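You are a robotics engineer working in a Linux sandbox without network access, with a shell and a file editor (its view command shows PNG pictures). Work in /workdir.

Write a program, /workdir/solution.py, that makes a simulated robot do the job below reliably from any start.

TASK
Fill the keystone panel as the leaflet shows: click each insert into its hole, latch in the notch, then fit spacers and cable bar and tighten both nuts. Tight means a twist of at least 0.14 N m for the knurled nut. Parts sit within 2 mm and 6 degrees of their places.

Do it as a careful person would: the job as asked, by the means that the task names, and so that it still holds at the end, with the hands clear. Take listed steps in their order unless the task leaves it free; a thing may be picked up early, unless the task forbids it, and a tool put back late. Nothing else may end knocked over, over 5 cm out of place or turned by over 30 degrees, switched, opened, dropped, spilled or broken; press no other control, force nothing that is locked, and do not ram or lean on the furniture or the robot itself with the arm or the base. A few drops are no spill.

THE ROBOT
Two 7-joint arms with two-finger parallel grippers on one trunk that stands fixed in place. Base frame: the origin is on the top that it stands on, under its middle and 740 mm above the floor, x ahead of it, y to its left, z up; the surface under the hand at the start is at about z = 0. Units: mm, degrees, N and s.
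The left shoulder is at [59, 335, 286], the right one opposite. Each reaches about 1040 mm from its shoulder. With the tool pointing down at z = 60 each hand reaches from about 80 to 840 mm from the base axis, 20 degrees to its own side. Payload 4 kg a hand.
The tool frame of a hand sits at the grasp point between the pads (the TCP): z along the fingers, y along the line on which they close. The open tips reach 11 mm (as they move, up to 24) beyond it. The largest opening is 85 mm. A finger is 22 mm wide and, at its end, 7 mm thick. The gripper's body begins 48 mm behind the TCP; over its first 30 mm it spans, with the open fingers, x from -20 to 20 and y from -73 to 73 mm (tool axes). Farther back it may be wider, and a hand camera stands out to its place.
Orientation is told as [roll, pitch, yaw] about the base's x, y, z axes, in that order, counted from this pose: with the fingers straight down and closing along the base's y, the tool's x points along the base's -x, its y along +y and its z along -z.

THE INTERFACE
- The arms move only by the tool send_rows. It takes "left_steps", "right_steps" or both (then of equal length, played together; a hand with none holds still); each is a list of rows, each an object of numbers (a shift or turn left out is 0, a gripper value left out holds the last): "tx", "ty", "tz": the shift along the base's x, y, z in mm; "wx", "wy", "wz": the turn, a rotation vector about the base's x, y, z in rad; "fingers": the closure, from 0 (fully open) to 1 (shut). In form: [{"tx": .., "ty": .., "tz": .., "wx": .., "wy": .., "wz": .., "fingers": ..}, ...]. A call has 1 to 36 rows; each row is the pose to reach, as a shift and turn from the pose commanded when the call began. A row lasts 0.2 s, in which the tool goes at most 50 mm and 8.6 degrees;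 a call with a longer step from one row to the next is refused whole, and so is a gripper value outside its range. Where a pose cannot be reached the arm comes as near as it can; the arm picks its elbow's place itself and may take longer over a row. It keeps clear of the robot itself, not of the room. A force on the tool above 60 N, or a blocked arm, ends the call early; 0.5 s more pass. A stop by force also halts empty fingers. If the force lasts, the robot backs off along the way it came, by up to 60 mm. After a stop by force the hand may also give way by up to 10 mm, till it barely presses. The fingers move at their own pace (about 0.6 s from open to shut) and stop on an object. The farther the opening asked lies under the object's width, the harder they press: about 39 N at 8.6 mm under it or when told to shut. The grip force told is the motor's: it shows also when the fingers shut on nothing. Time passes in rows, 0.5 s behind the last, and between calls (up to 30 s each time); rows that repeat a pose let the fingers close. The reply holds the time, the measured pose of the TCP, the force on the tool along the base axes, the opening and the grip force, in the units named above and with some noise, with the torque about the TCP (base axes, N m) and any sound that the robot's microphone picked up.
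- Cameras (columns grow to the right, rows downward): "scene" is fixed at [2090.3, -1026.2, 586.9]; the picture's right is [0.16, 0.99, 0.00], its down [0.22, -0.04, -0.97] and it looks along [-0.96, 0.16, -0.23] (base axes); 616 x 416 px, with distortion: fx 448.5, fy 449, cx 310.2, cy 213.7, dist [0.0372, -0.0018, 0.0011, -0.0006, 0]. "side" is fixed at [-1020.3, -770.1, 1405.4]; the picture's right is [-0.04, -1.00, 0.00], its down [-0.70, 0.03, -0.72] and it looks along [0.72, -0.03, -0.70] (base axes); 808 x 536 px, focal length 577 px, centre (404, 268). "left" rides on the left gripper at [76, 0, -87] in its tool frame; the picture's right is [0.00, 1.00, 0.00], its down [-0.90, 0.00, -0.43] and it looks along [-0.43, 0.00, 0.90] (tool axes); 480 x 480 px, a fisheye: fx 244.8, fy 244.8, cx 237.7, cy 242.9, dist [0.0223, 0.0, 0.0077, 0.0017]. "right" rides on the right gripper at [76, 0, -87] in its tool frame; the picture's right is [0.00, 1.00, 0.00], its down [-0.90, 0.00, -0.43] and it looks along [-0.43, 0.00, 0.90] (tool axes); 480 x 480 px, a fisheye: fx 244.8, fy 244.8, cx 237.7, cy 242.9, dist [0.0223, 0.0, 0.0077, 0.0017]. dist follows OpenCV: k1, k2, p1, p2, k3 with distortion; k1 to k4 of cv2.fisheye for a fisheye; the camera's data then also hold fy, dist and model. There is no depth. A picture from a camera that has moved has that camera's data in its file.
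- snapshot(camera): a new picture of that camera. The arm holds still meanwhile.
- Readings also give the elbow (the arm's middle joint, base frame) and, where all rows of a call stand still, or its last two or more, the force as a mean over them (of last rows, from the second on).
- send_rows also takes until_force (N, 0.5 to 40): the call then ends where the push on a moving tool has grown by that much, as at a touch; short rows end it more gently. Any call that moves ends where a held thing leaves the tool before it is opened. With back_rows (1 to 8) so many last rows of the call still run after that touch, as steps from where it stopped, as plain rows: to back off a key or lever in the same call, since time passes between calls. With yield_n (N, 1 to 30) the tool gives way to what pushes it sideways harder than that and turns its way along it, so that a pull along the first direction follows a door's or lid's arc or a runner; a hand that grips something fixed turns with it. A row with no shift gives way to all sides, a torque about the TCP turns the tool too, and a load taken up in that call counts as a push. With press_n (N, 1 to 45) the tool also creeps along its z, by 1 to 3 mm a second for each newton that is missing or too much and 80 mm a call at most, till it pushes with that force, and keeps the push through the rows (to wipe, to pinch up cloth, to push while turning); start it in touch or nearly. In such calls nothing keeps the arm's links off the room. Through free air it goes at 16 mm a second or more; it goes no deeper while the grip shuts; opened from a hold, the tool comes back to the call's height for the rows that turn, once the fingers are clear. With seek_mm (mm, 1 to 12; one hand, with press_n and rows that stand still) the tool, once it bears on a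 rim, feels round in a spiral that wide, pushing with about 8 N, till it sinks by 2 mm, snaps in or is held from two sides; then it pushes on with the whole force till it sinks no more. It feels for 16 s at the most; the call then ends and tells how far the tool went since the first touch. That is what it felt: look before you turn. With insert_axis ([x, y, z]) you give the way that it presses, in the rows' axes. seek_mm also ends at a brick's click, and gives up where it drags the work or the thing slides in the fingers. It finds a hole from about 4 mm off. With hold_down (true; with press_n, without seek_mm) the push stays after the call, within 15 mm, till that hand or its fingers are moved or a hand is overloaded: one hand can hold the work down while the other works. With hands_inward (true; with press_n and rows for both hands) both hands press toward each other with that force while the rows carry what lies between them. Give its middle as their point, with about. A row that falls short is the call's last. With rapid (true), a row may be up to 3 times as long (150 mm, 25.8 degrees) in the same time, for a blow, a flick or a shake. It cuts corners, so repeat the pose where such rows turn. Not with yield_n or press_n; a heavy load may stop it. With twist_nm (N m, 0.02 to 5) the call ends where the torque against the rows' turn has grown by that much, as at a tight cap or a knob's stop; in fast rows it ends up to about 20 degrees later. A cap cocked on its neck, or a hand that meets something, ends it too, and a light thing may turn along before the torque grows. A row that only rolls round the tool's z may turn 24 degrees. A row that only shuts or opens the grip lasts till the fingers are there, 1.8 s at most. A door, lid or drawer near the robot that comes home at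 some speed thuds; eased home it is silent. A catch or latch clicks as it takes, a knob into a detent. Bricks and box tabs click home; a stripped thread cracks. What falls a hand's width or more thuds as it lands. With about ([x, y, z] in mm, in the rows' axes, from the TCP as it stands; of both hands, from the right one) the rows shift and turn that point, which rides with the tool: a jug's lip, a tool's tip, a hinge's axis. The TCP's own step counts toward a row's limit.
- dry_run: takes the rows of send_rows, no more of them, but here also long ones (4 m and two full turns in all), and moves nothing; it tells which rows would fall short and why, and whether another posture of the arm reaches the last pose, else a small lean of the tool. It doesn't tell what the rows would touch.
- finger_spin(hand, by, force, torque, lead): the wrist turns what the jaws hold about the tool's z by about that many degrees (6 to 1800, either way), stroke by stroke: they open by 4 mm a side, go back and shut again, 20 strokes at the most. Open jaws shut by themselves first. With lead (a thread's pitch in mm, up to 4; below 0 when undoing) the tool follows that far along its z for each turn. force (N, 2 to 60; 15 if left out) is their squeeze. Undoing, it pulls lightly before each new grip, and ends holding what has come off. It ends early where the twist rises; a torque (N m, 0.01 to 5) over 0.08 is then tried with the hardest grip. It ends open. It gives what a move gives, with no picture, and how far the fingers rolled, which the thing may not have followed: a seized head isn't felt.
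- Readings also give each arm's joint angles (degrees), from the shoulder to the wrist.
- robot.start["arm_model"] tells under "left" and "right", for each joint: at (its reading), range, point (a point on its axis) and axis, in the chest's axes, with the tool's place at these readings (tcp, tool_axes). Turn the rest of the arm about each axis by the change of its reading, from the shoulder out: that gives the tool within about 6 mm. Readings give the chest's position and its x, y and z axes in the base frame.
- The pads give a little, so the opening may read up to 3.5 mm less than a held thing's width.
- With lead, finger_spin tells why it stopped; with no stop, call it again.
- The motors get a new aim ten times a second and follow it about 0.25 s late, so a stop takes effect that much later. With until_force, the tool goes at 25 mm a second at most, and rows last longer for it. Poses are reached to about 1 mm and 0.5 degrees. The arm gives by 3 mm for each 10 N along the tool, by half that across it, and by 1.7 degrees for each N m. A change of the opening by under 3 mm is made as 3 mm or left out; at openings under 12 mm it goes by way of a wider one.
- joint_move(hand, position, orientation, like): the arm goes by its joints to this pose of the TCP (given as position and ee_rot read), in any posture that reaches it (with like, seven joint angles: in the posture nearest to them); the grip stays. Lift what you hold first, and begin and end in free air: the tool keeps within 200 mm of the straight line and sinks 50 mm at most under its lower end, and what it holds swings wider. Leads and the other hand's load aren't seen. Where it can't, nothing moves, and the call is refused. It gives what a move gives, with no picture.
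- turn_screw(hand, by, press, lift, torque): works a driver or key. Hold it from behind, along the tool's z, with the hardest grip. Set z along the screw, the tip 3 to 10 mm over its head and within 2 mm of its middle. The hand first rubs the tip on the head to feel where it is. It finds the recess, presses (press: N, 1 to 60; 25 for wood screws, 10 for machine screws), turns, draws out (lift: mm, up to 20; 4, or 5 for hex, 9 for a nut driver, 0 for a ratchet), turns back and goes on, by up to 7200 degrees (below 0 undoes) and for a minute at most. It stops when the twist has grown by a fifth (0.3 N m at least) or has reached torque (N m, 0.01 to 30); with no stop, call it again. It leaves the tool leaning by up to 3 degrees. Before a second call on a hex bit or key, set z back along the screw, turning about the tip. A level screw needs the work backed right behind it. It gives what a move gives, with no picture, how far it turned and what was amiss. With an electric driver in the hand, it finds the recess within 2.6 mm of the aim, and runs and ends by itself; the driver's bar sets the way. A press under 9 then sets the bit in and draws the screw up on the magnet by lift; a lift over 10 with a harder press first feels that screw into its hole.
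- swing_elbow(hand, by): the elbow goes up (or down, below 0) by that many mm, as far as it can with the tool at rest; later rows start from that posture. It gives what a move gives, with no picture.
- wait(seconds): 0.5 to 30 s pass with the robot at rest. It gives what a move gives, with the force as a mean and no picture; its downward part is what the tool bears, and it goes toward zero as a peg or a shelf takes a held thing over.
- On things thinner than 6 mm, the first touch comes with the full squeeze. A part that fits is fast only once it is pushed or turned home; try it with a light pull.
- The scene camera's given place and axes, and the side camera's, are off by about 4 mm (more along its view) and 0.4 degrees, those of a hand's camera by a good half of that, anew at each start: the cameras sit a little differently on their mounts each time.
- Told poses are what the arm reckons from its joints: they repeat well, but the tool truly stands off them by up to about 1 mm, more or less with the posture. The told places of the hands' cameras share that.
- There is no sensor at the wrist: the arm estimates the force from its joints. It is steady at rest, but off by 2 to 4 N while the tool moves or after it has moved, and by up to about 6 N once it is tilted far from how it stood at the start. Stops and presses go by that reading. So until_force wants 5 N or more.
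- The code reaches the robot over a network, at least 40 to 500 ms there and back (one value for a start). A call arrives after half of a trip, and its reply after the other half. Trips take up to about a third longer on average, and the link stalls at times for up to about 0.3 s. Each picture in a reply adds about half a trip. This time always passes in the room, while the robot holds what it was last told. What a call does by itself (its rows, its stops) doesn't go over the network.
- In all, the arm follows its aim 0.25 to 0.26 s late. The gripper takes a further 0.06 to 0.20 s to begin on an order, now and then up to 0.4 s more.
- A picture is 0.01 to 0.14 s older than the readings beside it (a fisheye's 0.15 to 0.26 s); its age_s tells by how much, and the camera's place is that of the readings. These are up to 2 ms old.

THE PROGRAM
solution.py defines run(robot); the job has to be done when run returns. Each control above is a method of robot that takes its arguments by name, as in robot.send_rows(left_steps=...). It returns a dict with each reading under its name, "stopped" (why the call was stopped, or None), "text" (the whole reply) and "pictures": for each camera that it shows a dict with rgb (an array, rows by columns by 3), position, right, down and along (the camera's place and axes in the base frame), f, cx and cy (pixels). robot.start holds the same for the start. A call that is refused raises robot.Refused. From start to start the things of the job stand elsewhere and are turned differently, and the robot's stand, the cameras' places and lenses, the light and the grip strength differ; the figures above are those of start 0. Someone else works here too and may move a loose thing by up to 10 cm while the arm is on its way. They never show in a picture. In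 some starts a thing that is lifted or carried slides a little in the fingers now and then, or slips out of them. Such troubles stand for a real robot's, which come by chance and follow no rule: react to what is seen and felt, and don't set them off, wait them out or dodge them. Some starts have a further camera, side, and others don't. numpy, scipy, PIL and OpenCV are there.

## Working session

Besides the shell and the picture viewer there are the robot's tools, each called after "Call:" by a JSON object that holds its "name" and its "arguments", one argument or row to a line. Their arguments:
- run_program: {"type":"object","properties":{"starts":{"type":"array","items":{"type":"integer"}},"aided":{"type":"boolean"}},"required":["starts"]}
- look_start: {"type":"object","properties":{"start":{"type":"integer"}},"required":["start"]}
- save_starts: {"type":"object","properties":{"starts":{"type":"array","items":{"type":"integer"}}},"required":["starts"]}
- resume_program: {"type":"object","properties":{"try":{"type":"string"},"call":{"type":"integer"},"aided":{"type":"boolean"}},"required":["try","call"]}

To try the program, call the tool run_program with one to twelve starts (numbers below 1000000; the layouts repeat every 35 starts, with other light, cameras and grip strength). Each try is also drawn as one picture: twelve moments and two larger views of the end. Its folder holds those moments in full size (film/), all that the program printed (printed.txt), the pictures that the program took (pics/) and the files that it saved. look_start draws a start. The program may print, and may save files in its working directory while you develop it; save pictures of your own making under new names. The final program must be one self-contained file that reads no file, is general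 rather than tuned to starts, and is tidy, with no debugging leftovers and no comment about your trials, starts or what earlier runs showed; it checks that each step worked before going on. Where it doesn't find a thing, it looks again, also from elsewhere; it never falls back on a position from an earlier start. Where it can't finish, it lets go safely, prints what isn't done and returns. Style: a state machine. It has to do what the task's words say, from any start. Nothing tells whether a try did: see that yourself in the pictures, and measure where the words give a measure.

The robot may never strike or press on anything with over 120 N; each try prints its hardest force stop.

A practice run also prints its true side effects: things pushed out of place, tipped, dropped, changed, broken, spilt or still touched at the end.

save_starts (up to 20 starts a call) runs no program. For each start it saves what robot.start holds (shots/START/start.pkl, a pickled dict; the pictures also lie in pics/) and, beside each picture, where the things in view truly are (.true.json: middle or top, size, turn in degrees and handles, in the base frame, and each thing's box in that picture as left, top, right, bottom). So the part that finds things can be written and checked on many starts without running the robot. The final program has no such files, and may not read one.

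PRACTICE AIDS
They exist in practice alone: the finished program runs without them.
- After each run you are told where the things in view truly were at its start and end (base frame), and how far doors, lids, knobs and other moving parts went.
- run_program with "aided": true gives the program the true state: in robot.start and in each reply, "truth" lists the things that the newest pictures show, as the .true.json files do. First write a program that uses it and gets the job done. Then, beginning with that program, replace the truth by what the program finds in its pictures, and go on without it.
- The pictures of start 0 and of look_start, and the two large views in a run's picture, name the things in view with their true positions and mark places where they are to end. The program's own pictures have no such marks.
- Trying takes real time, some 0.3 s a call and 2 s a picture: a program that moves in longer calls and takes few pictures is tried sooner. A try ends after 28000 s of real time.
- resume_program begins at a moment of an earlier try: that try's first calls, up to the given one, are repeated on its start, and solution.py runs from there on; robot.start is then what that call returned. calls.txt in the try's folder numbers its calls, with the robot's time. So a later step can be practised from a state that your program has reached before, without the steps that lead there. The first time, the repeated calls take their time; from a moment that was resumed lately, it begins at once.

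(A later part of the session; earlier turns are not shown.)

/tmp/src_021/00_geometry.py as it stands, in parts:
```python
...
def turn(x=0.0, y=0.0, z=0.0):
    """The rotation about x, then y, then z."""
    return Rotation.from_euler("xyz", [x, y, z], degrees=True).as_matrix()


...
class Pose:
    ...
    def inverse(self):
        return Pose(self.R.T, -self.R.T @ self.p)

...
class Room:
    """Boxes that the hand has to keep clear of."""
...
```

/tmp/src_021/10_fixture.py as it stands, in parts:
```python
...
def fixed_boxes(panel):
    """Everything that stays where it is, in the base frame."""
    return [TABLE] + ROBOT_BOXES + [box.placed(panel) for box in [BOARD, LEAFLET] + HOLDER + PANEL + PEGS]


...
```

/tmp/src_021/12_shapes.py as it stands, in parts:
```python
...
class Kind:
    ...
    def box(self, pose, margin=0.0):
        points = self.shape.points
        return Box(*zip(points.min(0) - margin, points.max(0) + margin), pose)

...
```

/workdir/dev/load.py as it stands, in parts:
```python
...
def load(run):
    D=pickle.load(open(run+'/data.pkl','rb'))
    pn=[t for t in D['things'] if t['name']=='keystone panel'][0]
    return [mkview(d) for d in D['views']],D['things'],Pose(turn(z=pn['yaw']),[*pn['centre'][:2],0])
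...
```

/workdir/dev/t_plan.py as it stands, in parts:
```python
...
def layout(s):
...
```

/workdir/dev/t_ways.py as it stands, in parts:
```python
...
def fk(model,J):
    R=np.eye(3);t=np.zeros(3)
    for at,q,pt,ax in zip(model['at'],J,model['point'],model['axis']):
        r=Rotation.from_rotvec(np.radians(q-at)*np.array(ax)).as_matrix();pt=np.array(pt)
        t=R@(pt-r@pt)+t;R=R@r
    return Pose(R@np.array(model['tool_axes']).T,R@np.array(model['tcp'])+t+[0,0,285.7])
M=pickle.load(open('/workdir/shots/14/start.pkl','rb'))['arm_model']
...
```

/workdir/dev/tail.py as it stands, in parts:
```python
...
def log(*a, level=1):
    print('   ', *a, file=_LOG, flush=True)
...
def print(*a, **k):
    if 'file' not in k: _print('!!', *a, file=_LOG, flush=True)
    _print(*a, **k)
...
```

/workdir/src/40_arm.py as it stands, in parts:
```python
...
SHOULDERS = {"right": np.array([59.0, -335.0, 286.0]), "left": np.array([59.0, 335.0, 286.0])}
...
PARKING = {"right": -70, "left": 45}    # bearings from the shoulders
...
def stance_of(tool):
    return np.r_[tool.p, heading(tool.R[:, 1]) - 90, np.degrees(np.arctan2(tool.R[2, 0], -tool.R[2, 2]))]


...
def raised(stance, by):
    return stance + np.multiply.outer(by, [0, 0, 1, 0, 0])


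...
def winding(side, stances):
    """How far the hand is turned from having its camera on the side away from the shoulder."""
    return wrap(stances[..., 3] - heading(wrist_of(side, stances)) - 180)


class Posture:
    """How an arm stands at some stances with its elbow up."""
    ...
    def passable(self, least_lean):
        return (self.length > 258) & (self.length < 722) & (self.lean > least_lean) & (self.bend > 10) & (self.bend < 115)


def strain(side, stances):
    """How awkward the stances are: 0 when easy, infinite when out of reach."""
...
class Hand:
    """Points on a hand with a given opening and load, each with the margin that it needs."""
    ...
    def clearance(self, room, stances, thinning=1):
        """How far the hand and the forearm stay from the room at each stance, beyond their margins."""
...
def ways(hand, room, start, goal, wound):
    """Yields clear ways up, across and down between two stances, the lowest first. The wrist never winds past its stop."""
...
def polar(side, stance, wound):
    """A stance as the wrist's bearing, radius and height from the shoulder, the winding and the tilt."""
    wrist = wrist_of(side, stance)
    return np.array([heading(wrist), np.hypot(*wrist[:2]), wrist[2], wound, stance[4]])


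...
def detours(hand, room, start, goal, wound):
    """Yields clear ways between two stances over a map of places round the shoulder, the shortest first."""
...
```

```bash
cd /workdir; grep -v "claim" runs/021_start117/log.txt | sed 's/row [0-9, ]* (row/(row/' | cut -c1-200 | sed -n '8,40p'; echo ...; grep -v "claim" runs/021_start117/log.txt | grep -A42 "CHOOSE purple\|CHOOSE green jack call 683" | grep -A60 "call 683" | cut -c1-200 | head -70; python - <<'E'
import json,glob
th={}
for f in glob.glob('/workdir/shots/12/pics/*.true.json'):
    for t in json.load(open(f))['things']: th[(t['name'],tuple(t['centre']))]=t
for t in th.values(): print(t['name'],t['centre'],t['tilt'],t['yaw'])
E
```

```text
    elbow 34 [  66.   46.   48.   84.  -20.   70. -107.] [  54.   41.   26.   84.   -4.   67. -121.] None
    survey 10 [('blu', (255, -51, 13)), ('gre', (-41, -56, 10)), ('yel', (-141, 74, 32)), ('coa', (27, 74, 31)), ('ora', (-202, -65, 11)), ('red', (218, -66, 9)), ('pur', (-325, -29, 9)), ('bla', (-95
CHOOSE  call 62 pic 18 t 90.0 cpu 18 right J[ 79  17   6 118  -3  45 -71]
LOCATE blue jack call 62 pic 18 t 90.0 cpu 18 right J[ 79  17   6 118  -3  45 -71]
    sighting [254.6 -50.5  17.6] tilt 126 yaw -104 e 0.48 f 1.31 lead 88
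PLAN blue jack call 71 pic 21 t 121.2 cpu 21 right J[ 26  61  12  52 -11  68 -16]
    move right out 2 pick [ 723. -156.   39.  434.  -15.] place [429. -14.  43. 105.  21.] w 20 o 29 c 3.6
PICK blue jack call 74 pic 21 t 132.7 cpu 23 right J[ 18  60  24  56 -38  66 -97]
    last look [ 0.02 -0.04 -0.23] 1.45 0.57
    grip 20.7 20.0 [0.39 0.51 0.62]
SET_DOWN blue jack call 79 pic 22 t 140.4 cpu 23 right J[ 18  60  23  55 -38  66 -97]
    set down 2.3 4.4
LOCATE blue jack call 85 pic 22 t 152.9 cpu 23 right J[  71   50   35   86  -10   61 -113]
    sighting [-39.5  76.6  22.9] tilt 90 yaw -69 e 0.52 f 1.42 lead 121
PLAN blue jack call 94 pic 25 t 166.0 cpu 24 right J[ 41  45 -13  91  20  70  12]
    move right out 1 pick [434. -34.  41. 105. -40.] place [407. -31.  42. 330.  50.] w 20 o 34 c 4.8
PICK blue jack call 98 pic 25 t 177.7 cpu 25 right J[ 11  45  -4 109 -59  45 -39]
    last look [0.14 0.01 0.02] 1.38 0.52
    grip 20.0 20.0 [-0.38  0.34  0.03]
SET_DOWN blue jack call 103 pic 26 t 184.8 cpu 25 right J[ 11  45  -4 108 -58  45 -40]
    elbow 139 [-10.  81. -70.  75.  24.  79. 103.] [ 11.  61. -12.  76. -26.  80. 142.] None
    set down 0.1 0.2
LOCATE blue jack call 112 pic 26 t 209.5 cpu 25 right J[ 11  60 -12  76 -27  81 142]
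    sighting [-80.6  78.6  31.2] tilt 1 yaw -31 e 0.56 f 1.45 lead 151
PLAN blue jack call 121 pic 29 t 222.2 cpu 26 right J[ 59  46  31  94 -15  53  65]
    move right out 0 pick [390. -21.  60. 149.   0.] place [ 386. -100.   61.  180.    0.] w 20 o 32 c 0.8
    elbow 30 [ 65.  44.  44.  98. -36.  59.  16.] [ 52.  40.  22.  97. -19.  52.   1.] None
PICK blue jack call 126 pic 29 t 234.6 cpu 26 right J[ 67  38  36 104 -30  48 -47]
    last look [-0.19 -0.12  0.2 ] 1.4 0.47
    grip 20.4 20 [-0.59  0.03 -0.15]
    in hand d [-0.44  0.34  0.  ] rot [-0.02 -0.26  0.08] e [ 0.6 42. ]
ALIGN blue jack call 132 pic 31 t 242.8 cpu 26 right J[ 68  38  37 104 -30  48 -47]
    in hand d [-0.04  0.07  0.54] rot [-0.01  0.69  0.02] e [ 0.62 44.6 ]
...
PLAN green jack call 683 pic 167 t 1158.7 cpu 103 right J[ 34  39  28 116 -32  58   1]
PLAN green jack call 683 pic 167 t 1158.7 cpu 110 right J[ 34  39  28 116 -32  58   1]
!! There is no way to take the green jack for now.
CHOOSE green jack call 683 pic 167 t 1158.7 cpu 113 right J[ 34  39  28 116 -32  58   1]
LOCATE blanking insert call 683 pic 167 t 1158.7 cpu 113 right J[ 34  39  28 116 -32  58   1]
    sighting [-101.5  -67.2   10.9] tilt 177 yaw -70 e 0.21 f 0.64 lead 14
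    sighting [-100.5  -66.3    9.5] tilt 3 yaw 113 e 0.19 f 0.62 lead 23
    sighting [-100.3  -66.4    9.4] tilt 4 yaw 115 e 0.17 f 0.58 lead 14
!! LOCATE: the blanking insert is not where it was last seen
RECOVER blanking insert call 698 pic 172 t 1193.7 cpu 118 right J[ 44  43  18 105   7  51  41]
SURVEY blanking insert call 700 pic 172 t 1199.9 cpu 118 right J[ 44  38  19 104   8  57  42]
    survey 10 [('gre', (-76, -59, 8)), ('bla', (-101, -66, 12)), ('spa', (104, -51, 20)), ('spa', (309, 37, 20)), ('cab', (1, 136, 27)), ('nut', (101, -110, 7)), ('nut', (215, 124, 22))]
CHOOSE blanking insert call 730 pic 182 t 1235.6 cpu 123 right J[ 31  17 -21 127 -15  36  96]
LOCATE blanking insert call 730 pic 182 t 1235.6 cpu 123 right J[ 31  17 -21 127 -15  36  96]
    sighting [-102.9  -66.3    8.6] tilt 90 yaw -146 e 0.37 f 0.61 lead 113
PLAN blanking insert call 739 pic 185 t 1251.5 cpu 123 right J[ 36  34  23 127 -26  37   9]
    move right out 2 pick [ 360. -171.   29. -145.    0.] place [562. -24.  42. 195.  -1.] w 22 o 35 c 6.9
PICK blanking insert call 742 pic 185 t 1260.0 cpu 126 right J[ 40  30  16 125 -18  27  25]
    last look [ 0.03 -0.1   0.04] 0.71 0.43
    grip 22.9 22.0 [ 0.39 -0.49  0.46]
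SET_DOWN blanking insert call 747 pic 186 t 1267.4 cpu 126 right J[ 39  30  15 126 -18  26  26]
    set down 1.1 3.9
LOCATE blanking insert call 753 pic 186 t 1279.0 cpu 126 right J[ 43  51  23  72 -21  62  -2]
    sighting [101.5  79.   23.2] tilt 90 yaw -161 e 0.54 f 1.32 lead 144
PLAN blanking insert call 762 pic 189 t 1289.8 cpu 127 right J[ 47  48  32  92 -63  53 -72]
    move right out 1 pick [574. -34.  43. 100. -35.] place [671. -63.  39. 270.  55.] w 20 o 34 c 5.2
PICK blanking insert call 765 pic 189 t 1295.3 cpu 127 right J[ 26  54  25  83 -64  66 -52]
    last look [ 0.05  0.   -0.14] 1.07 0.59
    grip 20.0 20.0 [-0.24  0.2   0.36]
SET_DOWN blanking insert call 770 pic 190 t 1302.5 cpu 128 right J[ 27  54  26  82 -64  67 -52]
    elbow 68 [-20.  76. -50.  67.  -8.  48.  98.] [ -5.  66. -13.  68. -51.  60. 123.] None
    set down -0.6 -1.6
LOCATE blanking insert call 778 pic 190 t 1323.2 cpu 128 right J[ -5  65 -13  68 -52  60 122]
    sighting [199.9  56.9  25.3] tilt 1 yaw -90 e 0.61 f 1.26 lead 218
PLAN blanking insert call 787 pic 193 t 1336.2 cpu 128 right J[ 43  65  35  48 -33  74  -2]
    move right out 0 pick [670. -43.  51.  90.   0.] place [ 554. -100.   51.  180.    0.] w 20 o 32 c 1.7
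    elbow 36 [ 40.  68.  52.  46. -47.  82. -97.] [  33.   64.   25.   45.  -24.   75. -106.] None
PICK blanking insert call 791 pic 193 t 1346.0 cpu 129 right J[  33   64   25   45  -24   75 -106]
    last look [-0.26  0.13  0.2 ] 1.15 0.43
    grip 20.0 20 [-0.31  0.03 -0.01]
    in hand d [-0.55  0.25  0.01] rot [-0.01 -0.33  0.05] e [ 0.59 28.2 ]
ALIGN blanking insert call 797 pic 195 t 1353.8 cpu 129 right J[  33   64   25   45  -23   75 -105]
    in hand d [0.53 0.1  1.46] rot [-0.02  0.41  0.03] e [ 0.55 29.2 ]
!! ALIGN: the blanking insert slid in the fingers
RECOVER blanking insert call 803 pic 196 t 1364.4 cpu 129 right J[ 27  46   4  84  -4  50 -22]
SET_DOWN blanking insert call 805 pic 196 t 1368.0 cpu 129 right J[ 28  44   5  83  -4  53 -22]
bar spacer [574.0, -151.0, 20.0] 0 127.0
bar spacer [779.0, -63.0, 20.0] 0 -127.0
cable bar [470.0, 36.0, 26.0] 0 0.0
panel jack [725.0, -151.0, 17.0] 125 -102.0
panel jack [429.0, -156.0, 14.0] 74 -77.0
panel jack [330.0, -26.0, 31.0] 0 12.0
coax coupler [498.0, -26.0, 31.0] 0 -5.0
panel jack [269.0, -165.0, 10.0] 92 26.0
panel jack [688.0, -166.0, 9.0] 90 -85.0
panel jack [146.0, -129.0, 9.0] 90 -28.0
blanking insert [375.0, -164.0, 9.0] 90 86.0
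knurled nut [685.0, 24.0, 22.0] 0 143.0
knurled nut [571.0, -210.0, 8.0] 0 -51.0
keystone panel leaflet [469.0, 197.0, 133.0] 0 -2.0
panel work board [470.0, -38.0, 14.0] 0 0.0
keystone panel [470.0, -100.0, 41.0] 0 0.0
```

```bash
cd /workdir; sed -n '78,92p' runs/021_start117/log.txt | cut -c1-220; grep -B12 -A3 "did not close" runs/021_start116/log.txt | grep -v claim| cut -c1-220; grep -B10 -A3 "did not close" runs/019_start12/log.txt | grep -v claim | cut -c1-220; cat /tmp/plan_a.txt; cat src/12_shapes.py | sed -n '95,171p'
```

```text
    pushed 0.4 27.1 snap
CHECK blue jack call 147 pic 32 t 285.0 cpu 26 right J[ 54  31  26 114 -20  40 -15]
    check [-84.3  -0.   32.8] tilt 1 yaw 0 e 0.54 f 1.42 lead inf 0.9 1.6
CHOOSE blue jack call 153 pic 34 t 291.4 cpu 26 right J[ 52  30  14 117  -9  46  13]
LOCATE green jack call 153 pic 34 t 291.4 cpu 26 right J[ 52  30  14 117  -9  46  13]
    sighting [-40.4 -56.   14.7] tilt 74 yaw -78 e 0.56 f 1.41 lead 157
PLAN green jack call 162 pic 37 t 304.7 cpu 29 right J[ 46  38  13 111  10  51  34]
    move right out 2 pick [ 436. -164.   36.  124.  -25.] place [431. -21.  46.  90.   2.] w 34 o 43 c 6.7
PICK green jack call 166 pic 37 t 317.9 cpu 30 right J[ 26  42  29 105 -47  62 -25]
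    last look [ 0.05 -0.06 -0.15] 1.43 0.47
    grip 0.0 34.0 [-0.51  1.33 -0.13]
!! PICK: the fingers did not close on the green jack as planned
RECOVER green jack call 170 pic 38 t 324.1 cpu 30 right J[ 26  47  28 106 -50  59 -22]
SURVEY green jack call 173 pic 38 t 329.6 cpu 30 right J[ 27  40  30 104 -45  65 -28]
    elbow 34 [ 67.  46.  48.  86. -19.  65. -93.] [  53.   40.   22.   85.    0.   62. -110.] None
    entered 2.6 0.6 [-0.29  0.15]
    pushed 0.4 16.7 snap
CHECK red jack call 451 pic 92 t 727.1 cpu 41 right J[ 41  40  23  93 -19  51 -11]
    check [35.8 -0.5 31.9] tilt 2 yaw 0 e 0.55 f 1.36 lead inf 0.5 2.0
CHOOSE red jack call 457 pic 94 t 733.7 cpu 41 right J[ 48  42  34 100 -45  52 -66]
LOCATE purple jack call 457 pic 94 t 733.7 cpu 41 right J[ 48  42  34 100 -45  52 -66]
    sighting [-298.4   -0.1   18.2] tilt 115 yaw -180 e 0.59 f 1.44 lead 258
PLAN purple jack call 466 pic 97 t 746.2 cpu 44 right J[ 79  27  -1 137  17  40   9]
    move right out 2 pick [178. -95.  42. 213. -15.] place [510. -37.  46. 270.  41.] w 34 o 49 c 13.6
PICK purple jack call 469 pic 97 t 755.5 cpu 45 right J[ 62  27   8 126 -14  41  -9]
    last look [-0.05  0.09 -0.  ] 1.36 0.48
    grip 0.0 34.0 [0.07 0.4  3.72]
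!! PICK: the fingers did not close on the purple jack as planned
RECOVER purple jack call 473 pic 98 t 761.5 cpu 45 right J[ 61  32   6 128 -16  35  -7]
SURVEY purple jack call 476 pic 98 t 766.4 cpu 45 right J[ 62  25   8 126 -13  44 -11]
    elbow 33 [ 66.  46.  48.  86. -20.  64. -93.] [  54.   41.   25.   85.   -2.   62. -108.] None
CHECK blue jack call 137 pic 32 t 192.0 cpu 18 right J[ 40  29   6 112  -5  39 -30]
    check [-84.5  -1.1  32.7] tilt 2 yaw 0 e 0.63 f 1.43 lead inf err [-0.6 -0.2  0.7] true tilt 0 yaw 0.0 1.4 1.8
CHOOSE blue jack call 143 pic 34 t 196.2 cpu 18 right J[ 37  30  -6 118   5  45  -2]
LOCATE green jack call 143 pic 34 t 196.2 cpu 18 right J[ 37  30  -6 118   5  45  -2]
    sighting [-40.8 -55.8  15.5] tilt 74 yaw -78 e 0.55 f 1.38 lead 154 err [-0.   0.1  1.5] true tilt 74 yaw -78.0
PLAN green jack call 152 pic 37 t 205.7 cpu 20 right J[ 16  35   5 118 -33  47 -30]
    move right out 2 pick [ 435. -164.   37.  124.  -25.] place [430. -21.  46.  90.   2.] w 34 o 43 c 6.7
PICK green jack call 155 pic 37 t 211.8 cpu 21 right J[ 13  40   8 105 -34  54 -37]
    last look [ 0.24  0.19 -0.06] 1.32 0.41
    grip 0.0 34.0 [ 6.35 -2.    5.85]
!! PICK: the fingers did not close on the green jack as planned
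RECOVER green jack call 159 pic 38 t 216.9 cpu 21 right J[ 11  43   7 106 -37  49 -33]
SURVEY green jack call 162 pic 38 t 221.5 cpu 21 right J[ 13  38   9 104 -33  56 -39]
        eye = pose.inverse(eye)
        facing = dot(self.faces, (eye - self.points)[:, None]) > 0
        smooth = dot(self.faces[:, 0], self.faces[:, 1]) > 0.8
        seen = np.where(smooth, facing.sum(1) == 1, facing.any(1))
        points, sights = self.points[seen], self.points[seen] - eye
        across = unit(np.cross(self.directions[seen], sights))
        depths, faces = self.cast(eye, unit(np.vstack([sights - 0.25 * across, sights + 0.25 * across])))
        depths, faces = depths.reshape(2, -1), faces.reshape(2, -1)
        paints = self.paints_at(pose)[faces]
        crease = dot(*self.normals[faces]) < 0.8
        weights = np.where(paints[0] != paints[1], 1.0, 0.4 * crease)
        weights *= np.where((paints == "mirror").any(0) & (paints == "").any(0), 0.4, 1.0) + (paints == "bore").any(0)
        keep = (np.abs(depths.min(0) - np.linalg.norm(sights, axis=1)) < 2.5) & (weights > 0)
        return pose(points[keep]), across[keep] @ pose.R.T, paints[:, keep], weights[keep]


def insert_shape(paint, height, latch_paint, extras):
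    """An insert stands on its nose at the origin, with its latch toward -y."""
    return Shape([block((-7, 7), (-8, 8), (0, 8.5), paint), block((-8.3, 8.3), (-9.8, 9.8), (8.5, height), paint),
                  block((-3.8, 3.8), (-12.3, -9.8), (8.5, 20.5), latch_paint)] + extras)


def jack_shape(paint):
    teeth = [block((4.7 * side, 8.3 * side), (-9.8, 9.8), (29.6, 33.8), paint) for side in (-1, 1)]
    return insert_shape(paint, 29.6, "pale", teeth + [block((-5.5, 5.5), (-3.8, 4.2), (-0.05, 0), "black")])


COAX = insert_shape("pale", 22, "black", [disc(5.6, (22, 25), "gold", sides=6), disc(4.6, (25, 34), "gold", sides=14),
                                          disc(3.4, (34, 34.05), "pale", sides=14)])
BLANK = insert_shape("black", 22, "pale", [])
SPACER = Shape([disc(7, (0, 40), "cream"), disc(3.1, (-0.05, 0), "hole", sides=12),
                disc(3.1, (40, 40.05), "hole", sides=12)])
NUT = Shape([disc(5, (0, 5), "steel", sides=16), disc(9.3, (5, 15), "steel", sides=28),
             disc(2.5, (-0.05, 0), "bore", sides=12), disc(2.5, (15, 15.05), "bore", sides=12)])
BAR = Shape([block((-122, 122), (-8, 8), (0, 6), "metal")]
            + [disc(3.3, (6, 6.05), "hole", x=x, sides=12) for x in STUD_XS], spacing=4)
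FRAME = Shape([block((-127, 127), (-22, 22), (PLATE_TOP - 0.1, PLATE_TOP), "black"),
               block((-100.1, 100.1), (-19, 15.2), (FRAME_TOP - 0.1, FRAME_TOP), "pale")]
              + [block((115.5 * a, 124 * a), (13 * b, 19 * b), (PLATE_TOP, PLATE_TOP + 0.02), "board")
                 for a in (-1, 1) for b in (-1, 1)]
              + [block((x - w, x + w), ys, (FRAME_TOP, FRAME_TOP + 0.02), "hole")
                 for x in HOLE_XS for w, ys in ((7.35, (-8.07, 8.07)), (4, (-10.8, -8.07)))], spacing=4)


@dataclass(frozen=True)
class Kind:
    """A sort of loose part. Its z runs from the end that goes down, and its body is centred on z."""
    name: str
    shape: Shape
    paint: str
    size: tuple
    body: tuple         # the stretch of z that fingers can hold
    tips: float         # the z of the fingertips while it is fitted
    mouth: float        # the height at which it meets its hole or stud
    is_round: bool = False

    @property
    def middle(self):
        return np.array([0, 0, self.size[2] / 2])

    def box(self, pose, margin=0.0):
        points = self.shape.points
        return Box(*zip(points.min(0) - margin, points.max(0) + margin), pose)

    def core(self):
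        """Points that the pads ought to cover."""
        half = (2.5, 2.5) if self.is_round else np.array(self.size[:2]) / 2 - 1
        return grid(np.linspace(-half[0], half[0], 5), np.linspace(-half[1], half[1], 5), np.linspace(*self.body, 9))


INSERT_KINDS = [Kind(f"{paint} jack", jack_shape(paint), paint, (16.6, 20, 34), (9, 31), 22, FRAME_TOP)
                for paint in ("blue", "green", "yellow", "orange", "red", "purple")]
INSERT_KINDS.insert(3, Kind("coax coupler", COAX, "pale", (16.6, 20, 34), (9, 22), 12, FRAME_TOP))
INSERT_KINDS.append(Kind("blanking insert", BLANK, "black", (16.6, 20, 22), (5, 22), 12, FRAME_TOP))
SPACER_KIND = Kind("spacer", SPACER, "pale", (14, 14, 40), (4, 36), 22, STUD_TOP, True)
BAR_KIND = Kind("cable bar", BAR, "pale", (244, 16, 6), (0, 6), -1.5, STUD_TOP)
NUT_KIND = Kind("nut", NUT, "pale", (20, 20, 15), (5, 15), 4.5, STUD_TOP, True)
```

```bash
cd /workdir; python - <<'E'
import glob,re
for f in sorted(glob.glob('runs/0[12]*/log.txt')):
    L=open(f).read().splitlines();s=m=None
    for i,l in enumerate(L):
        w=l.split()
        if not w: continue
        if w[0]=='sighting': s=l.strip()
        if w[0]=='move': m=l.strip()
        if w[0]=='PICK': name=' '.join(w[1:3])
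        if w[0]=='grip' and s and m:
            t=float(re.search(r'tilt (\d+)',s).group(1)); wd=float(re.search(r' w (\d+)',m).group(1))
            if wd>30 or 8<t<82 or 98<t<172:
                print(f.split('/')[1],name,s.split(' e ')[0][9:],'|',re.sub(r'place \[.*?\]','',m)[5:],'|',l.strip()[:40])
E
cat /tmp/plan_a.txt
```

```text
017_start2 orange jack [-153.9  129.4   22.7] tilt 90 yaw -46 | right out 2 pick [319.  29.  42. 157.  -8.]  w 34 o 46 c 2.8 | grip 33.9 34.000000000000036 [ 0.24 -0.3
017_start2 purple jack [-229.2  140.1   23.1] tilt 91 yaw -16 | right out 2 pick [241.  41.  43. 109.   0.]  w 34 o 46 c 3.7 | grip 33.9 34.00000000000024 [-0.68  0.08
017_start21 blue jack [ 48.9 -52.3   9.1] tilt 90 yaw -100 | right out 2 pick [ 521. -161.   28.  284.    8.]  w 34 o 46 c 3.5 | grip 34.0 34.000000000000746 [ 0.06 -0.2
017_start9 red jack [149.4  62.5  22.8] tilt 91 yaw -5 | right out 2 pick [619. -37.  43. -67.   0.]  w 34 o 46 c 2.8 | grip 34.0 34.000000000000185 [-0.24  0.8
017_start9 purple jack [216.5  28.9  22.5] tilt 90 yaw 11 | right out 2 pick [684. -70.  42. 171.   8.]  w 34 o 46 c 2.7 | grip 34.0 34.00000000000066 [0.29 0.1  0
019_start10 purple jack [-244.9   52.5   22.6] tilt 90 yaw 138 | right out 2 pick [223. -42.  43. 289. -15.]  w 34 o 46 c 2.4 | grip 33.9 34.0 [ 0.28  0.19 -0.34]
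019_start12 blue jack [254.7 -50.1  17.1] tilt 126 yaw -101 | right out 2 pick [ 723. -156.   39.  435.  -15.]  w 20 o 29 c 3.6 | grip 20.9 20.0 [0.33 0.07 0.02]
019_start12 green jack [-40.8 -55.8  15.5] tilt 74 yaw -78 | right out 2 pick [ 435. -164.   37.  124.  -25.]  w 34 o 43 c 6.7 | grip 0.0 34.0 [ 6.35 -2.    5.85]
019_start12 green jack [-49.4 -55.9  14.6] tilt 90 yaw -64 | right out 2 pick [ 425. -166.   34.  116.  -25.]  w 34 o 41 c 3.3 | grip 34.1 34.0 [-0.03  0.52 -0.44]
019_start14 purple jack [-85.  -60.4   8.7] tilt 91 yaw -86 | left out 2 pick [ 129. -276.   32. -143.  -25.]  w 34 o 46 c 8.6 | grip 33.9 34.0 [-0.1   0.14  0.28]
019_start14 blue jack [282.9 -75.4   9.1] tilt 90 yaw -44 | right out 2 pick [ 373. -555.   30.   72.  -15.]  w 34 o 46 c 3.3 | grip 33.9 34.0 [ 0.07 -0.46  0.22]
019_start14 green jack [-280.2  -64.8    9.2] tilt 90 yaw -141 | right out 2 pick [ -29. -141.   33.  343.  -25.]  w 34 o 46 c 10.0 | grip 33.9 34.0 [-0.21  0.06  0.25]
019_start21 blue jack [ 48.7 -52.7   9.1] tilt 90 yaw -80 | right out 2 pick [ 521. -161.   28.  104.   -8.]  w 34 o 46 c 3.0 | grip 34.0 34.0 [ 0.42 -0.08  0.18]
019_start21 purple jack [-285.7 -135.3    8.6] tilt 90 yaw 147 | right out 2 pick [ 187. -227.   28.  252.  -35.]  w 34 o 46 c 4.2 | grip 34.0 34.0 [ 0.04  0.76 -0.13]
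019_start22 blue jack [191.9 -55.8  14.9] tilt 116 yaw -101 | right out 2 pick [ 659. -164.   31.  439.  -15.]  w 20 o 34 c 2.4 | grip 20.4 20.0 [ 0.29 -0.01  0.14]
019_start22 red jack [245.4 -28.5  21.8] tilt 90 yaw -170 | right out 2 pick [ 713. -131.   43.  248.   15.]  w 34 o 46 c 3.6 | grip 34.0 34.0 [ 0.18 -0.32 -0.05]
019_start22 purple jack [169.7  81.5  23. ] tilt 91 yaw -101 | right out 2 pick [ 637.  -18.   42. -143.    8.]  w 34 o 46 c 2.4 | grip 34.4 34.0 [0.25 0.08 0.19]
019_start22 nut call [300.3 122.5   8.5] tilt 56 yaw -8 | right out 2 pick [767.  26.  30. 168.  35.]  w 20 o 27 c 4.5 | grip 19.2 20.0 [-0.49 -0.4   0.78]
019_start24 purple jack [-194.8   75.    22.3] tilt 90 yaw -41 | right out 2 pick [ 211. -168.   43.  -79.  -25.]  w 34 o 46 c 3.2 | grip 33.8 34.0 [ 0.67 -0.16 -0.06]
019_start25 blue jack [248.2 145.1  23. ] tilt 90 yaw -176 | right out 2 pick [ 575. -440.   43.   64.    0.]  w 34 o 46 c 8.5 | grip 34.1 34.0 [0.06 0.68 0.08]
019_start25 green jack [-74.3 103.6  27.4] tilt 107 yaw 48 | right out 2 pick [ 315. -244.   47.  233.   -8.]  w 20 o 34 c 4.3 | grip 20.0 20.0 [-0.34  0.05  0.42]
019_start28 spacer call [245.6 -69.9   7.6] tilt 90 yaw 15 | right out 2 pick [ 665. -168.   29.  121.   -8.]  w 40 o 52 c 4.4 | grip 40.0 40.0 [ 0.27 -0.16 -0.58]
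019_start30 blue jack [ 67.1 -51.4   8.8] tilt 90 yaw -94 | right out 2 pick [ 308. -380.   28.  229.  -15.]  w 34 o 46 c 3.9 | grip 34.1 34.0 [ 0.09 -0.29  0.25]
019_start30 green jack [-289.4  -71.     8.8] tilt 91 yaw 40 | left out 2 pick [  47. -143.   30.  166.  -15.]  w 34 o 46 c 5.9 | grip 34.1 34.0 [-0.28 -0.16 -0.25]
019_start30 orange jack [-224.6  -68.     9. ] tilt 90 yaw 84 | left out 2 pick [  90. -186.   29.  196.    0.]  w 34 o 46 c 5.8 | grip 34.1 34.0 [ 0.18  0.   -0.2 ]
019_start30 purple jack [-307.3   -2.9   18.3] tilt 62 yaw 16 | right out 1 pick [ 80. -82.  36. 161. -45.]  w 20 o 40 c 14.0 | grip 17.2 20.0 [0.94 0.19 0.38]
019_start5 orange jack [ 82.  -67.8   9.2] tilt 90 yaw 107 | right out 2 pick [ 503. -165.   28.  242.   -8.]  w 34 o 46 c 2.3 | grip 34.1 34.0 [ 0.94 -0.65  0.72]
019_start5 red jack [262.8 -55.7  15.3] tilt 116 yaw -59 | right out 2 pick [ 686. -160.   35.  -58.    0.]  w 20 o 29 c 2.6 | grip 19.9 20.0 [-0.11 -0.07  1.11]
019_start7 orange jack [ 68.2 -72.7  10.2] tilt 90 yaw 58 | right out 2 pick [ 438. -170.   29.  249.   -8.]  w 34 o 46 c 2.3 | grip 34.0 34.0 [-0.27  0.16  0.19]
021_start105 green jack [-192.5  -93.2    9. ] tilt 90 yaw 80 | right out 2 pick [ 181. -186.   30.  250.  -25.]  w 34 o 46 c 7.8 | grip 33.9 34.0 [-0.28 -0.16  0.13]
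021_start105 red jack [235.6  -0.6  23.2] tilt 91 yaw -18 | right out 2 pick [ 606. -100.   42.  126.    0.]  w 34 o 46 c 2.4 | grip 33.9 34.0 [0.69 0.35 0.77]
021_start105 purple jack [-197.6  100.1   23.2] tilt 91 yaw -52 | right out 2 pick [ 178.    2.   44. -155.  -15.]  w 34 o 46 c 2.4 | grip 33.9 34.0 [-0.1   0.5  -0.15]
021_start108 blue jack [208.8 130.5  22.8] tilt 90 yaw 59 | right out 2 pick [674.  28.  44. 220.  15.]  w 34 o 46 c 3.7 | grip 34.1 34.0 [-0.37 -0.03  0.53]
021_start109 green jack [-159.9  142.4   23.2] tilt 90 yaw 140 | right out 2 pick [258.  46.  42. 116.   0.]  w 34 o 46 c 3.2 | grip 33.9 34.0 [-0.29  0.65  0.46]
021_start109 orange jack [-276.9   11.5   22.8] tilt 90 yaw 154 | right out 2 pick [144. -83.  44. 254. -15.]  w 34 o 46 c 2.4 | grip 33.9 34.0 [-0.13  0.31  0.42]
021_start109 orange jack [40.3 67.  24.4] tilt 90 yaw -29 | right out 2 pick [460. -33.  43. 151.   0.]  w 34 o 46 c 2.3 | grip 33.9 34.0 [ 0.21 -0.02  0.46]
021_start109 purple jack [-223.2  -49.8   17.2] tilt 120 yaw -90 | right out 2 pick [ 196. -152.   37.  257.  -15.]  w 20 o 35 c 5.4 | grip 20.3 20.0 [ 0.85 -0.04  0.02]
021_start111 nut call [229.5 -48.1   9.6] tilt 45 yaw -66 | right out 1 pick [ 705. -161.   33.  294.    8.]  w 20 o 27 c 2.2 | grip 19.5 20.0 [-0.68 -0.01  0.24]
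021_start113 blue jack [ 62.8 -57.2   8.9] tilt 91 yaw 141 | right out 2 pick [ 483. -156.   28.  103.    8.]  w 34 o 41 c 3.7 | grip 34.0 34.0 [ 0.12  0.06 -0.09]
021_start113 orange jack [-178.5  115.    23.1] tilt 90 yaw 24 | right out 2 pick [247.  13.  44. 161. -15.]  w 34 o 46 c 2.8 | grip 34.0 34.0 [-0.15 -0.28  0.12]
021_start113 red jack [306.7  63.    8.6] tilt 91 yaw -130 | right out 2 pick [727. -37.  29. 166.  15.]  w 34 o 46 c 3.4 | grip 34.0 34.0 [0.01 0.22 0.77]
021_start116 orange jack [-258.8   45.7   23. ] tilt 90 yaw 105 | right out 2 pick [212. -48.  44. 264. -15.]  w 34 o 46 c 2.2 | grip 34.0 34.0 [-0.81  0.7   0.48]
021_start116 purple jack [-298.4   -0.1   18.2] tilt 115 yaw -180 | right out 2 pick [178. -95.  42. 213. -15.]  w 34 o 49 c 13.6 | grip 0.0 34.0 [0.07 0.4  3.72]
021_start117 blue jack [254.6 -50.5  17.6] tilt 126 yaw -104 | right out 2 pick [ 723. -156.   39.  434.  -15.]  w 20 o 29 c 3.6 | grip 20.7 20.0 [0.39 0.51 0.62]
021_start117 green jack [-40.4 -56.   14.7] tilt 74 yaw -78 | right out 2 pick [ 436. -164.   36.  124.  -25.]  w 34 o 43 c 6.7 | grip 0.0 34.0 [-0.51  1.33 -0.13]
021_start117 green jack [-74.3 -58.3   8.7] tilt 90 yaw -35 | right out 2 pick [ 399. -166.   29.  113.  -15.]  w 34 o 41 c 3.4 | grip 34.0 34.0 [-0.11  0.22  0.23]
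021_start119 blue jack [284.2 -73.5   9.7] tilt 91 yaw 171 | right out 2 pick [ 373. -555.   30.   72.  -15.]  w 34 o 46 c 3.3 | grip 33.9 34.0 [0.14 0.24 0.1 ]
021_start119 green jack [-279.1  -64.6    9.6] tilt 91 yaw -138 | right out 2 pick [ -29. -141.   34.  343.  -25.]  w 34 o 46 c 10.8 | grip 33.9 34.0 [0.32 0.51 0.02]
021_start119 purple jack [-84.4 -60.7   8.9] tilt 90 yaw -135 | left out 2 pick [ 128. -277.   32. -143.  -25.]  w 34 o 46 c 8.6 | grip 33.9 34.0 [-0.13 -0.13 -0.12]
021_start129 orange jack [-224.1  127.9   22. ] tilt 90 yaw -137 | left out 2 pick [ 229. -119.   42.   75.    0.]  w 34 o 46 c 6.5 | grip 33.9 34.0 [ 1.24 -0.48  0.53]
021_start129 purple jack [-195.    75.4   22.9] tilt 91 yaw 6 | right out 2 pick [ 211. -169.   44.  -79.  -25.]  w 34 o 46 c 3.2 | grip 33.9 34.0 [ 0.69 -0.06 -0.09]
021_start130 blue jack [247.3 145.9  22.8] tilt 90 yaw 79 | right out 2 pick [ 576. -441.   43.   64.    0.]  w 34 o 46 c 8.4 | grip 34.0 34.0 [0.16 0.12 0.53]
021_start130 blue jack [124.1  62.5  22.7] tilt 90 yaw 176 | right out 2 pick [ 433. -413.   42.  155.   -8.]  w 34 o 46 c 3.2 | grip 34.0 34.0 [ 0.35 -0.06  0.51]
021_start130 orange jack [18.2 57.9 22.1] tilt 90 yaw 155 | right out 2 pick [ 360. -341.   42.  174.  -15.]  w 34 o 41 c 2.9 | grip 34.0 34.0 [-0.13 -0.15  0.21]
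021_start135 blue jack [ 67.1 -51.3   9.2] tilt 90 yaw -119 | right out 2 pick [ 309. -379.   29.  229.  -15.]  w 34 o 46 c 3.8 | grip 34.1 34.0 [-0.11  0.19  0.2 ]
021_start135 green jack [-289.1  -71.6    8.4] tilt 90 yaw -2 | left out 2 pick [  48. -144.   29.  166.  -15.]  w 34 o 46 c 5.9 | grip 34.1 34.0 [-0.03 -1.06  0.04]
021_start135 orange jack [-224.4  -68.3    8.3] tilt 90 yaw -59 | left out 2 pick [  91. -186.   28.  196.    0.]  w 34 o 46 c 5.8 | grip 34.1 34.0 [ 0.32  0.44 -0.23]
021_start135 purple jack [-307.8   -3.8   18.4] tilt 62 yaw 17 | right out 1 pick [ 84. -83.  38. 162. -45.]  w 20 o 40 c 13.6 | grip 17.2 20.0 [-0.36 -0.22  0.09]
14: blu[2 55>55 c19][1 -40>50 c18][L0 c8] gre[L2 -8>-8][1 -40>50 c9][L0 c8] yel[L0] coa[L0] ora[L2 -25>-25 c8][1 -40>50 c9][L0 c9] red[2 -15>-15][1 -40>50 c14][L0 c9] pur[2 -8>-8 c9][1 -40>50 c10][0 -13>-13 c5] bla[2 8>8][1 -35>55 c9][0 -13>-13 c4] spa[1 -25>-25 c10][L0 c9] spa[0 -7>-7 c4] cab[L0 c8] nut[1 -8>-8][L0 c8] nut[L1 8>8 c11][0 c6] 28 17s
```

```bash
cd /workdir; grep -B14 -A10 "no clear way" runs/021_start119/log.txt | grep -v claim | sed 's/row [0-9, ]* (row/(row/' | cut -c1-240; cat /tmp/plan_a.txt; sed -n 136,156p src/40_arm.py
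```

```text
CHOOSE coax coupler call 672 pic 126 t 1015.4 cpu 243 left J[ 72  54 -10  66  23  63  76]
LOCATE orange jack call 672 pic 126 t 1015.4 cpu 243 left J[ 72  54 -10  66  23  63  76]
    sighting [-211.   144.8   22.2] tilt 89 yaw -90 e 0.56 f 1.25 lead 193
PLAN orange jack call 682 pic 129 t 1027.0 cpu 244 left J[ 71  39  13 105 -30  59 -24]
    move left out 2 pick [179. -47.  41.  84.  -8.] place [ 281. -242.   42.  -15.   -7.] w 20 o 34 c 6.3
PICK orange jack call 685 pic 129 t 1037.0 cpu 247 left J[ 76  35   2 107   2  45  20]
    last look [-0.07  0.07  0.12] 0.91 0.47
    grip 20.4 20.0 [ 0.32 -0.07  0.41]
SET_DOWN orange jack call 690 pic 130 t 1042.8 cpu 247 left J[ 76  35   2 107   3  45  20]
    set down 1.2 2.8
LOCATE orange jack call 697 pic 130 t 1054.9 cpu 247 left J[ 62  53 -21  71  27  58 107]
    sighting [-0.3 78.2 22.9] tilt 90 yaw -117 e 0.53 f 1.31 lead 147
PLAN orange jack call 706 pic 133 t 1064.0 cpu 248 left J[ 63  61   1  54  -8  90 -15]
    change to right right out 1 pick [ 292. -244.   41.  166.  -40.] place [ 294. -255.   43.  -45.   50.] w 20 o 34 c 8.3
!! PLAN: the left arm has no clear way
RECOVER orange jack call 706 pic 133 t 1064.0 cpu 249 left J[ 63  61   1  54  -8  90 -15]
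SURVEY orange jack call 708 pic 133 t 1068.4 cpu 249 left J[ 63  60   1  53  -8  91 -16]
--
CHOOSE red jack call 903 pic 176 t 1350.7 cpu 268 left J[71 50 -4 75  4 54 29]
LOCATE blanking insert call 903 pic 176 t 1350.7 cpu 268 left J[71 50 -4 75  4 54 29]
    sighting [-153.8  139.8   21.9] tilt 90 yaw -80 e 0.60 f 1.16 lead 143
PLAN blanking insert call 912 pic 179 t 1362.6 cpu 268 left J[ 75  34  15 119 -70  31 -61]
    move left out 2 pick [221. -86.  49.  40.   0.] place [ 287. -244.   50.  -15.    0.] w 20 o 34 c 8.0
PICK blanking insert call 916 pic 179 t 1377.2 cpu 271 left J[ 60  37 -13 105  12  40  61]
    last look [ 0.07 -0.05 -0.01] 0.93 0.62
    grip 20.1 20.0 [ 0.22 -0.63  0.4 ]
SET_DOWN blanking insert call 921 pic 180 t 1382.5 cpu 271 left J[ 60  37 -13 104  12  40  61]
    set down 0.4 0.5
LOCATE blanking insert call 927 pic 180 t 1392.0 cpu 271 left J[ 57  56 -27  62  24  67 113]
    sighting [-0.7 77.7 22.5] tilt 90 yaw -127 e 0.62 f 1.32 lead 209
PLAN blanking insert call 936 pic 183 t 1401.1 cpu 272 left J[ 62  61  -1  53  -6  90 -16]
    change to right right out 1 pick [ 294. -245.   42.  164.  -35.] place [ 390. -358.   39.  300.   55.] w 20 o 34 c 11.8
!! PLAN: the left arm has no clear way
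RECOVER blanking insert call 936 pic 183 t 1401.1 cpu 274 left J[ 62  61  -1  53  -6  90 -16]
SURVEY blanking insert call 938 pic 183 t 1405.8 cpu 274 left J[ 62  60  -1  53  -6  91 -16]
14: blu[2 55>55 c19][1 -40>50 c18][L0 c8] gre[L2 -8>-8][1 -40>50 c9][L0 c8] yel[L0] coa[L0] ora[L2 -25>-25 c8][1 -40>50 c9][L0 c9] red[2 -15>-15][1 -40>50 c14][L0 c9] pur[2 -8>-8 c9][1 -40>50 c10][0 -13>-13 c5] bla[2 8>8][1 -35>55 c9][0 -13>-13 c4] spa[1 -25>-25 c10][L0 c9] spa[0 -7>-7 c4] cab[L0 c8] nut[1 -8>-8][L0 c8] nut[L1 8>8 c11][0 c6] 28 17s
24: blu[2 -25>-25][1 -35>55 c18][L0 c11] gre[L2 0>0][L1 -35>55 c14][L0] yel[L0 7>7 c3] coa[0 -13>-13 c6] ora[1 -35>55 c9][0 -7>-7] red[1 -40>50 c10][0 -7>-7] bla[2 -25>-25][1 -35>55][0 -7>-7] spa[1 -8>-8 c11][L0 7>7 c9] spa[0 -7>-7] cab[0 -7>-7] nut[1 0>0 c13][L0 c9] nut 22 14s
25: blu[2 0>0 c8][1 -35>55 c16][L0 c9] gre[L2 -8>-8][L1 -35>55 c12][L0] yel[L0 7>7 c3] coa[0 -13>-13 c6] ora[2 0>0][1 -40>50][0 -7>-7] red[1 -35>-35 c9][0 -7>-7] pur[1 -40>50][0 -7>-7] bla[1 -45>45 c8][0 -7>-7] spa[L0 13>13 c12] spa cab[0 -7>-7] nut[1 0>0 c13][L0 c9] nut[1 -15>-15] 24 13s
    bearing = np.radians(np.interp(share, (0, 1), heading(ends)))
    radius = np.interp(share, (0, 1), np.hypot(ends[:, 0], ends[:, 1]))
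    for middle_radius, middle_tilt in itertools.product((radius, *radii), (straight[:, 4], 0)):
        arc = straight.copy()
        arc[:, 4] += hump * (middle_tilt - arc[:, 4])
        arc[:, :2] += (radius + hump * (middle_radius - radius))[:, None] * np.c_[np.cos(bearing), np.sin(bearing)] \
            - wrist_of(side, arc)[:, :2]
        yield arc


def doorway(hand, room, stance, needed):
    """The stance itself if the hand can rise freely from it, else one beside it from which it can."""
    def headroom(stance):
        return hand.clearance(room, raised(stance, np.array([50, 85, 120]))).min()
    if headroom(stance) > 9:
        return stance
    asides = [stance + np.r_[turn(z=bearing) @ [50, 0, 15], 0, 0] for bearing in range(0, 360, 30)]
    return max((aside for aside in asides if Posture(hand.side, aside).passable(2)
                and hand.clearance(room, subdivided([stance, aside], 10, 5)).min() > needed), key=headroom, default=stance)
```

```bash
cd /workdir; cat > /tmp/t1.py <<'E'
exec(open('/workdir/dev/t_ways.py').read().split("if __name__=='__main__':\n  for s,side")[0])
side='left';J=[63,61,1,54,-8,90,-15];s=14
P,parts=layout(s);room=Room(fixed_boxes(P)+[q[0].box(q[1],2.5) for q in parts])
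st=stance_of(fk(M[side],J));w=winding(side,st);b=PARKING[side]
print(st.round(),w,polar(side,st,w).round(),P.inverse(st[:3]).round())
a=Posture(side,st);print(a.length,a.lean,a.bend,strain(side,st))
goal=np.r_[SHOULDERS[side]+turn(z=b)@[450,0,25],b+180+np.clip(w,-110,110),0]
h=Hand(side,34);print('clear',h.clearance(room,[st,goal]))
for dz in (20,40,60,90,120): 
    q=raised(st,dz);a=Posture(side,q);print(dz,h.clearance(room,q),a.length,a.bend,a.passable(2))
t=time.time();n=len(list(itertools.islice(ways(h,room,st,goal,w),2)));print('templates',n,f'{time.time()-t:.1f}s')
print([len(x) for x in itertools.islice(detours(h,room,st,goal,w),2)])
E
python /tmp/t1.py
```

```text
[ 265. -153.   78. -226.  -26.] 17.23294897329106 [-63. 657.  70.  17. -26.] [-74. 129.  78.]
661.2399808668748 61.801998520315735 90.70574871451663 0.15036087837091167
clear [16.82 22.  ]
20 [22.] 663.6650020577611 92.92544380571842 True
40 [22.] 666.6814513812658 95.2681587223431 True
60 [22.] 670.281344120015 97.7374971399642 True
90 [22.] 676.7543603587557 101.69342083205271 True
120 [22.] 684.482175263785 105.98655380626981 True
templates 0 0.1s
[117, 118]
```

```bash
cd /workdir; cat > /tmp/t1.py <<'E'
exec(open('/workdir/dev/t_ways.py').read().split("if __name__=='__main__':\n  for s,side")[0])
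rng=np.random.default_rng(1)
for s,side,J in ((14,'left',[63,61,1,54,-8,90,-15]),(14,'left',[89,62,33,52,-25,59,-20]),(25,'left',[78,72,27,39,-5,31,-30]),(30,'left',[68,72,44,32,-33,72,-33])):
  P,parts=layout(s);room=Room(fixed_boxes(P)+[q[0].box(q[1],2.5) for q in parts]);o=[];t=time.time()
  for i in range(12):
    st=stance_of(fk(M[side],J))+rng.normal(0,1,5)*[5,5,5,2,2];w=winding(side,st);b=PARKING[side]
    goal=np.r_[SHOULDERS[side]+turn(z=b)@[450,0,25],b+180+np.clip(w,-110,110),0]
    h=Hand(side,34)
    o.append((len(list(itertools.islice(ways(h,room,st,goal,w),2))),[len(x) for x in itertools.islice(detours(h,room,st,goal,w),1)]))
  print(s,o,round(time.time()-t))
E
python /tmp/t1.py; diff /tmp/src_021/40_arm.py src/40_arm.py | head -60
```

```text
14 [(0, [117]), (0, [117]), (0, [118]), (0, [118]), (0, [119]), (0, [117]), (0, [116]), (0, [118]), (0, [118]), (0, [117]), (0, [117]), (0, [117])] 12
14 [(0, [110]), (0, [109]), (0, [110]), (0, [110]), (0, [110]), (0, [110]), (0, [110]), (0, [112]), (0, [112]), (0, [110]), (0, [111]), (0, [109])] 12
25 [(0, [114]), (0, [110]), (0, [111]), (0, [111]), (0, [111]), (0, [110]), (0, [109]), (0, [109]), (0, [112]), (0, [109]), (0, [105]), (0, [112])] 5
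30 [(0, [120]), (0, [115]), (0, [118]), (0, [114]), (0, [119]), (0, [114]), (0, [120]), (0, [115]), (0, [120]), (0, [114]), (0, [120]), (2, [113])] 7
81a82
>     inward = heading(arm.wrist) * MIRROR[side]
84c85
<                                (np.abs(heading(arm.wrist)), 90, 160)):
---
>                                (inward, 76, 88), (inward, -100, -150)):
191c192
<     nodes = random.uniform(spans.min(0) - [25, 0, 0, 25, 10], spans.max(0) + [25, 0, 0, 25, 10], (500, 5))
---
>     nodes = random.uniform(spans.min(0) - [15, 0, 0, 25, 10], spans.max(0) + [15, 0, 0, 25, 10], (500, 5))
330a332,333
>             if part[-1] < len(marks) - 1 and not self.reaches(stances[part[-1]:]):
>                 raise Trouble(f"the {self.side} arm cannot go on")
337c340
<             self.note(self.robot.swing_elbow(hand=self.side, by=float(sag)))
---
>             self.note(self.robot.swing_elbow(hand=self.side, by=float(min(sag, 400))))
369c372
<         for _ in range(3):
---
>         for _ in range(6):
379a383
>         self.untwist(room)
380a385,388
> 
>     def untwist(self, room):
>         if self.twisted:
>             self.straighten(room)
```

```bash
cd /workdir; cat dev/load.py; sed 's#^exec(open.*#exec(open("/workdir/dev/t_ways.py").read().split("if __name__==\x27__main__\x27:\\n  for s,side")[0]);exec(open("/tmp/src_021/40_arm.py").read())#' /tmp/t1.py > /tmp/t2.py; python /tmp/t2.py
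```

```text
import pickle,glob,time,sys,os,numpy as np,cv2
def source(pat='0123'):
    return ''.join(open(f).read() for f in sorted(glob.glob('/workdir/src/*.py')) if os.path.basename(f)[0] in pat)
LEVEL=1
def log(*a,level=1):
    if level<=LEVEL: print(*a)
exec(compile(source('0123456789'),'solution','exec'))
def mkview(d,mount=CAMERA_MOUNT):
    pic=dict(rgb=cv2.imdecode(d['rgb'],1),f=d['focal'][0],fy=d['focal'][1],cx=d['centre'][0],cy=d['centre'][1],dist=d['bend'][:4][::-1])
    v=View(pic,Pose(d['R'],d['p']),mount,d['gap']);v.info=d;v.tag=d['tag'];return v
def load(run):
    D=pickle.load(open(run+'/data.pkl','rb'))
    pn=[t for t in D['things'] if t['name']=='keystone panel'][0]
    return [mkview(d) for d in D['views']],D['things'],Pose(turn(z=pn['yaw']),[*pn['centre'][:2],0])
RUNS=sorted(glob.glob('/workdir/runs/015_start*'),key=lambda s:int(s.split('start')[1]))
def sheet(ims,n,name='m'):
    h=max(i.shape[0] for i in ims);w=max(i.shape[1] for i in ims)
    ims=[np.pad(i if i.ndim==3 else np.dstack([i]*3),((0,h-i.shape[0]+2),(0,w-i.shape[1]+2),(0,0))) for i in ims]
    while len(ims)%n: ims.append(np.zeros_like(ims[0]))
    cv2.imwrite(f'/workdir/pics/{name}.png',np.vstack([np.hstack(ims[i:i+n]) for i in range(0,len(ims),n)])[...,::-1].astype(np.uint8))
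def label(im,t,c=(255,255,0),y=12):
    im=np.ascontiguousarray(im);cv2.putText(im,str(t),(2,y),0,.4,c,1,cv2.LINE_AA);return im
def crop(v,target,mm=70,n=140):
    a=unit(target-v.camera.p);r=unit(v.camera.R[:,0]-a*(v.camera.R[:,0]@a));d=np.cross(a,r)
    s=(np.arange(n)-n/2)*mm/n
    uv=v.project(target+s[None,:,None]*r+s[:,None,None]*d).astype(np.float32)
    return cv2.remap(v.rgb,uv[...,0],uv[...,1],cv2.INTER_CUBIC)
np.set_printoptions(precision=2,suppress=True,linewidth=200)
def loadc(run):
    V,T,P=load(run);c=pickle.load(open('/workdir/dev/cal.pkl','rb'))[run]
    m,q=Pose(c[0],c[1]),Pose(c[2],c[3])
    for v in V: v.mount=m;v.balanced(q)
    return V,T,q
def overlay(v,shape,pose,target=None,mm=60,n=180,screens=None,dots=True):
    target=pose(shape.points.mean(0)) if target is None else target
    im=crop(v,target,mm,n);eye=v.camera.p
    a=unit(target-eye);r=unit(v.camera.R[:,0]-a*(v.camera.R[:,0]@a));d=np.cross(a,r);L=np.linalg.norm(target-eye)
    pts,_,_,w=shape.outline(pose,eye);q=pts-eye;q=q*(L/(q@a))[:,None]
    uv=np.c_[q@r,q@d]*n/mm+n/2
    for (x,y),ww in zip(uv,w):
        if dots: cv2.circle(im,(int(x*16),int(y*16)),10,(0,255,255) if ww>.5 else (255,0,255),-1,cv2.LINE_AA,4)
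    return im
14 [(0, []), (0, []), (0, []), (0, []), (0, [125]), (0, []), (0, []), (0, []), (0, []), (0, []), (0, []), (0, [123])] 13
14 [(0, [104]), (0, [105]), (0, [104]), (0, [111]), (0, [111]), (0, [105]), (0, [105]), (0, [105]), (0, [105]), (0, [105]), (0, [105]), (0, [105])] 7
25 [(0, [119]), (0, [106]), (0, [112]), (0, [112]), (0, [106]), (0, [114]), (0, [112]), (0, [111]), (0, [113]), (0, [112]), (0, [114]), (0, [106])] 4
30 [(0, [117]), (0, [115]), (0, [115]), (0, [115]), (0, [115]), (0, [114]), (0, [115]), (0, [115]), (0, [115]), (0, [115]), (0, [115]), (2, [115])] 9
```

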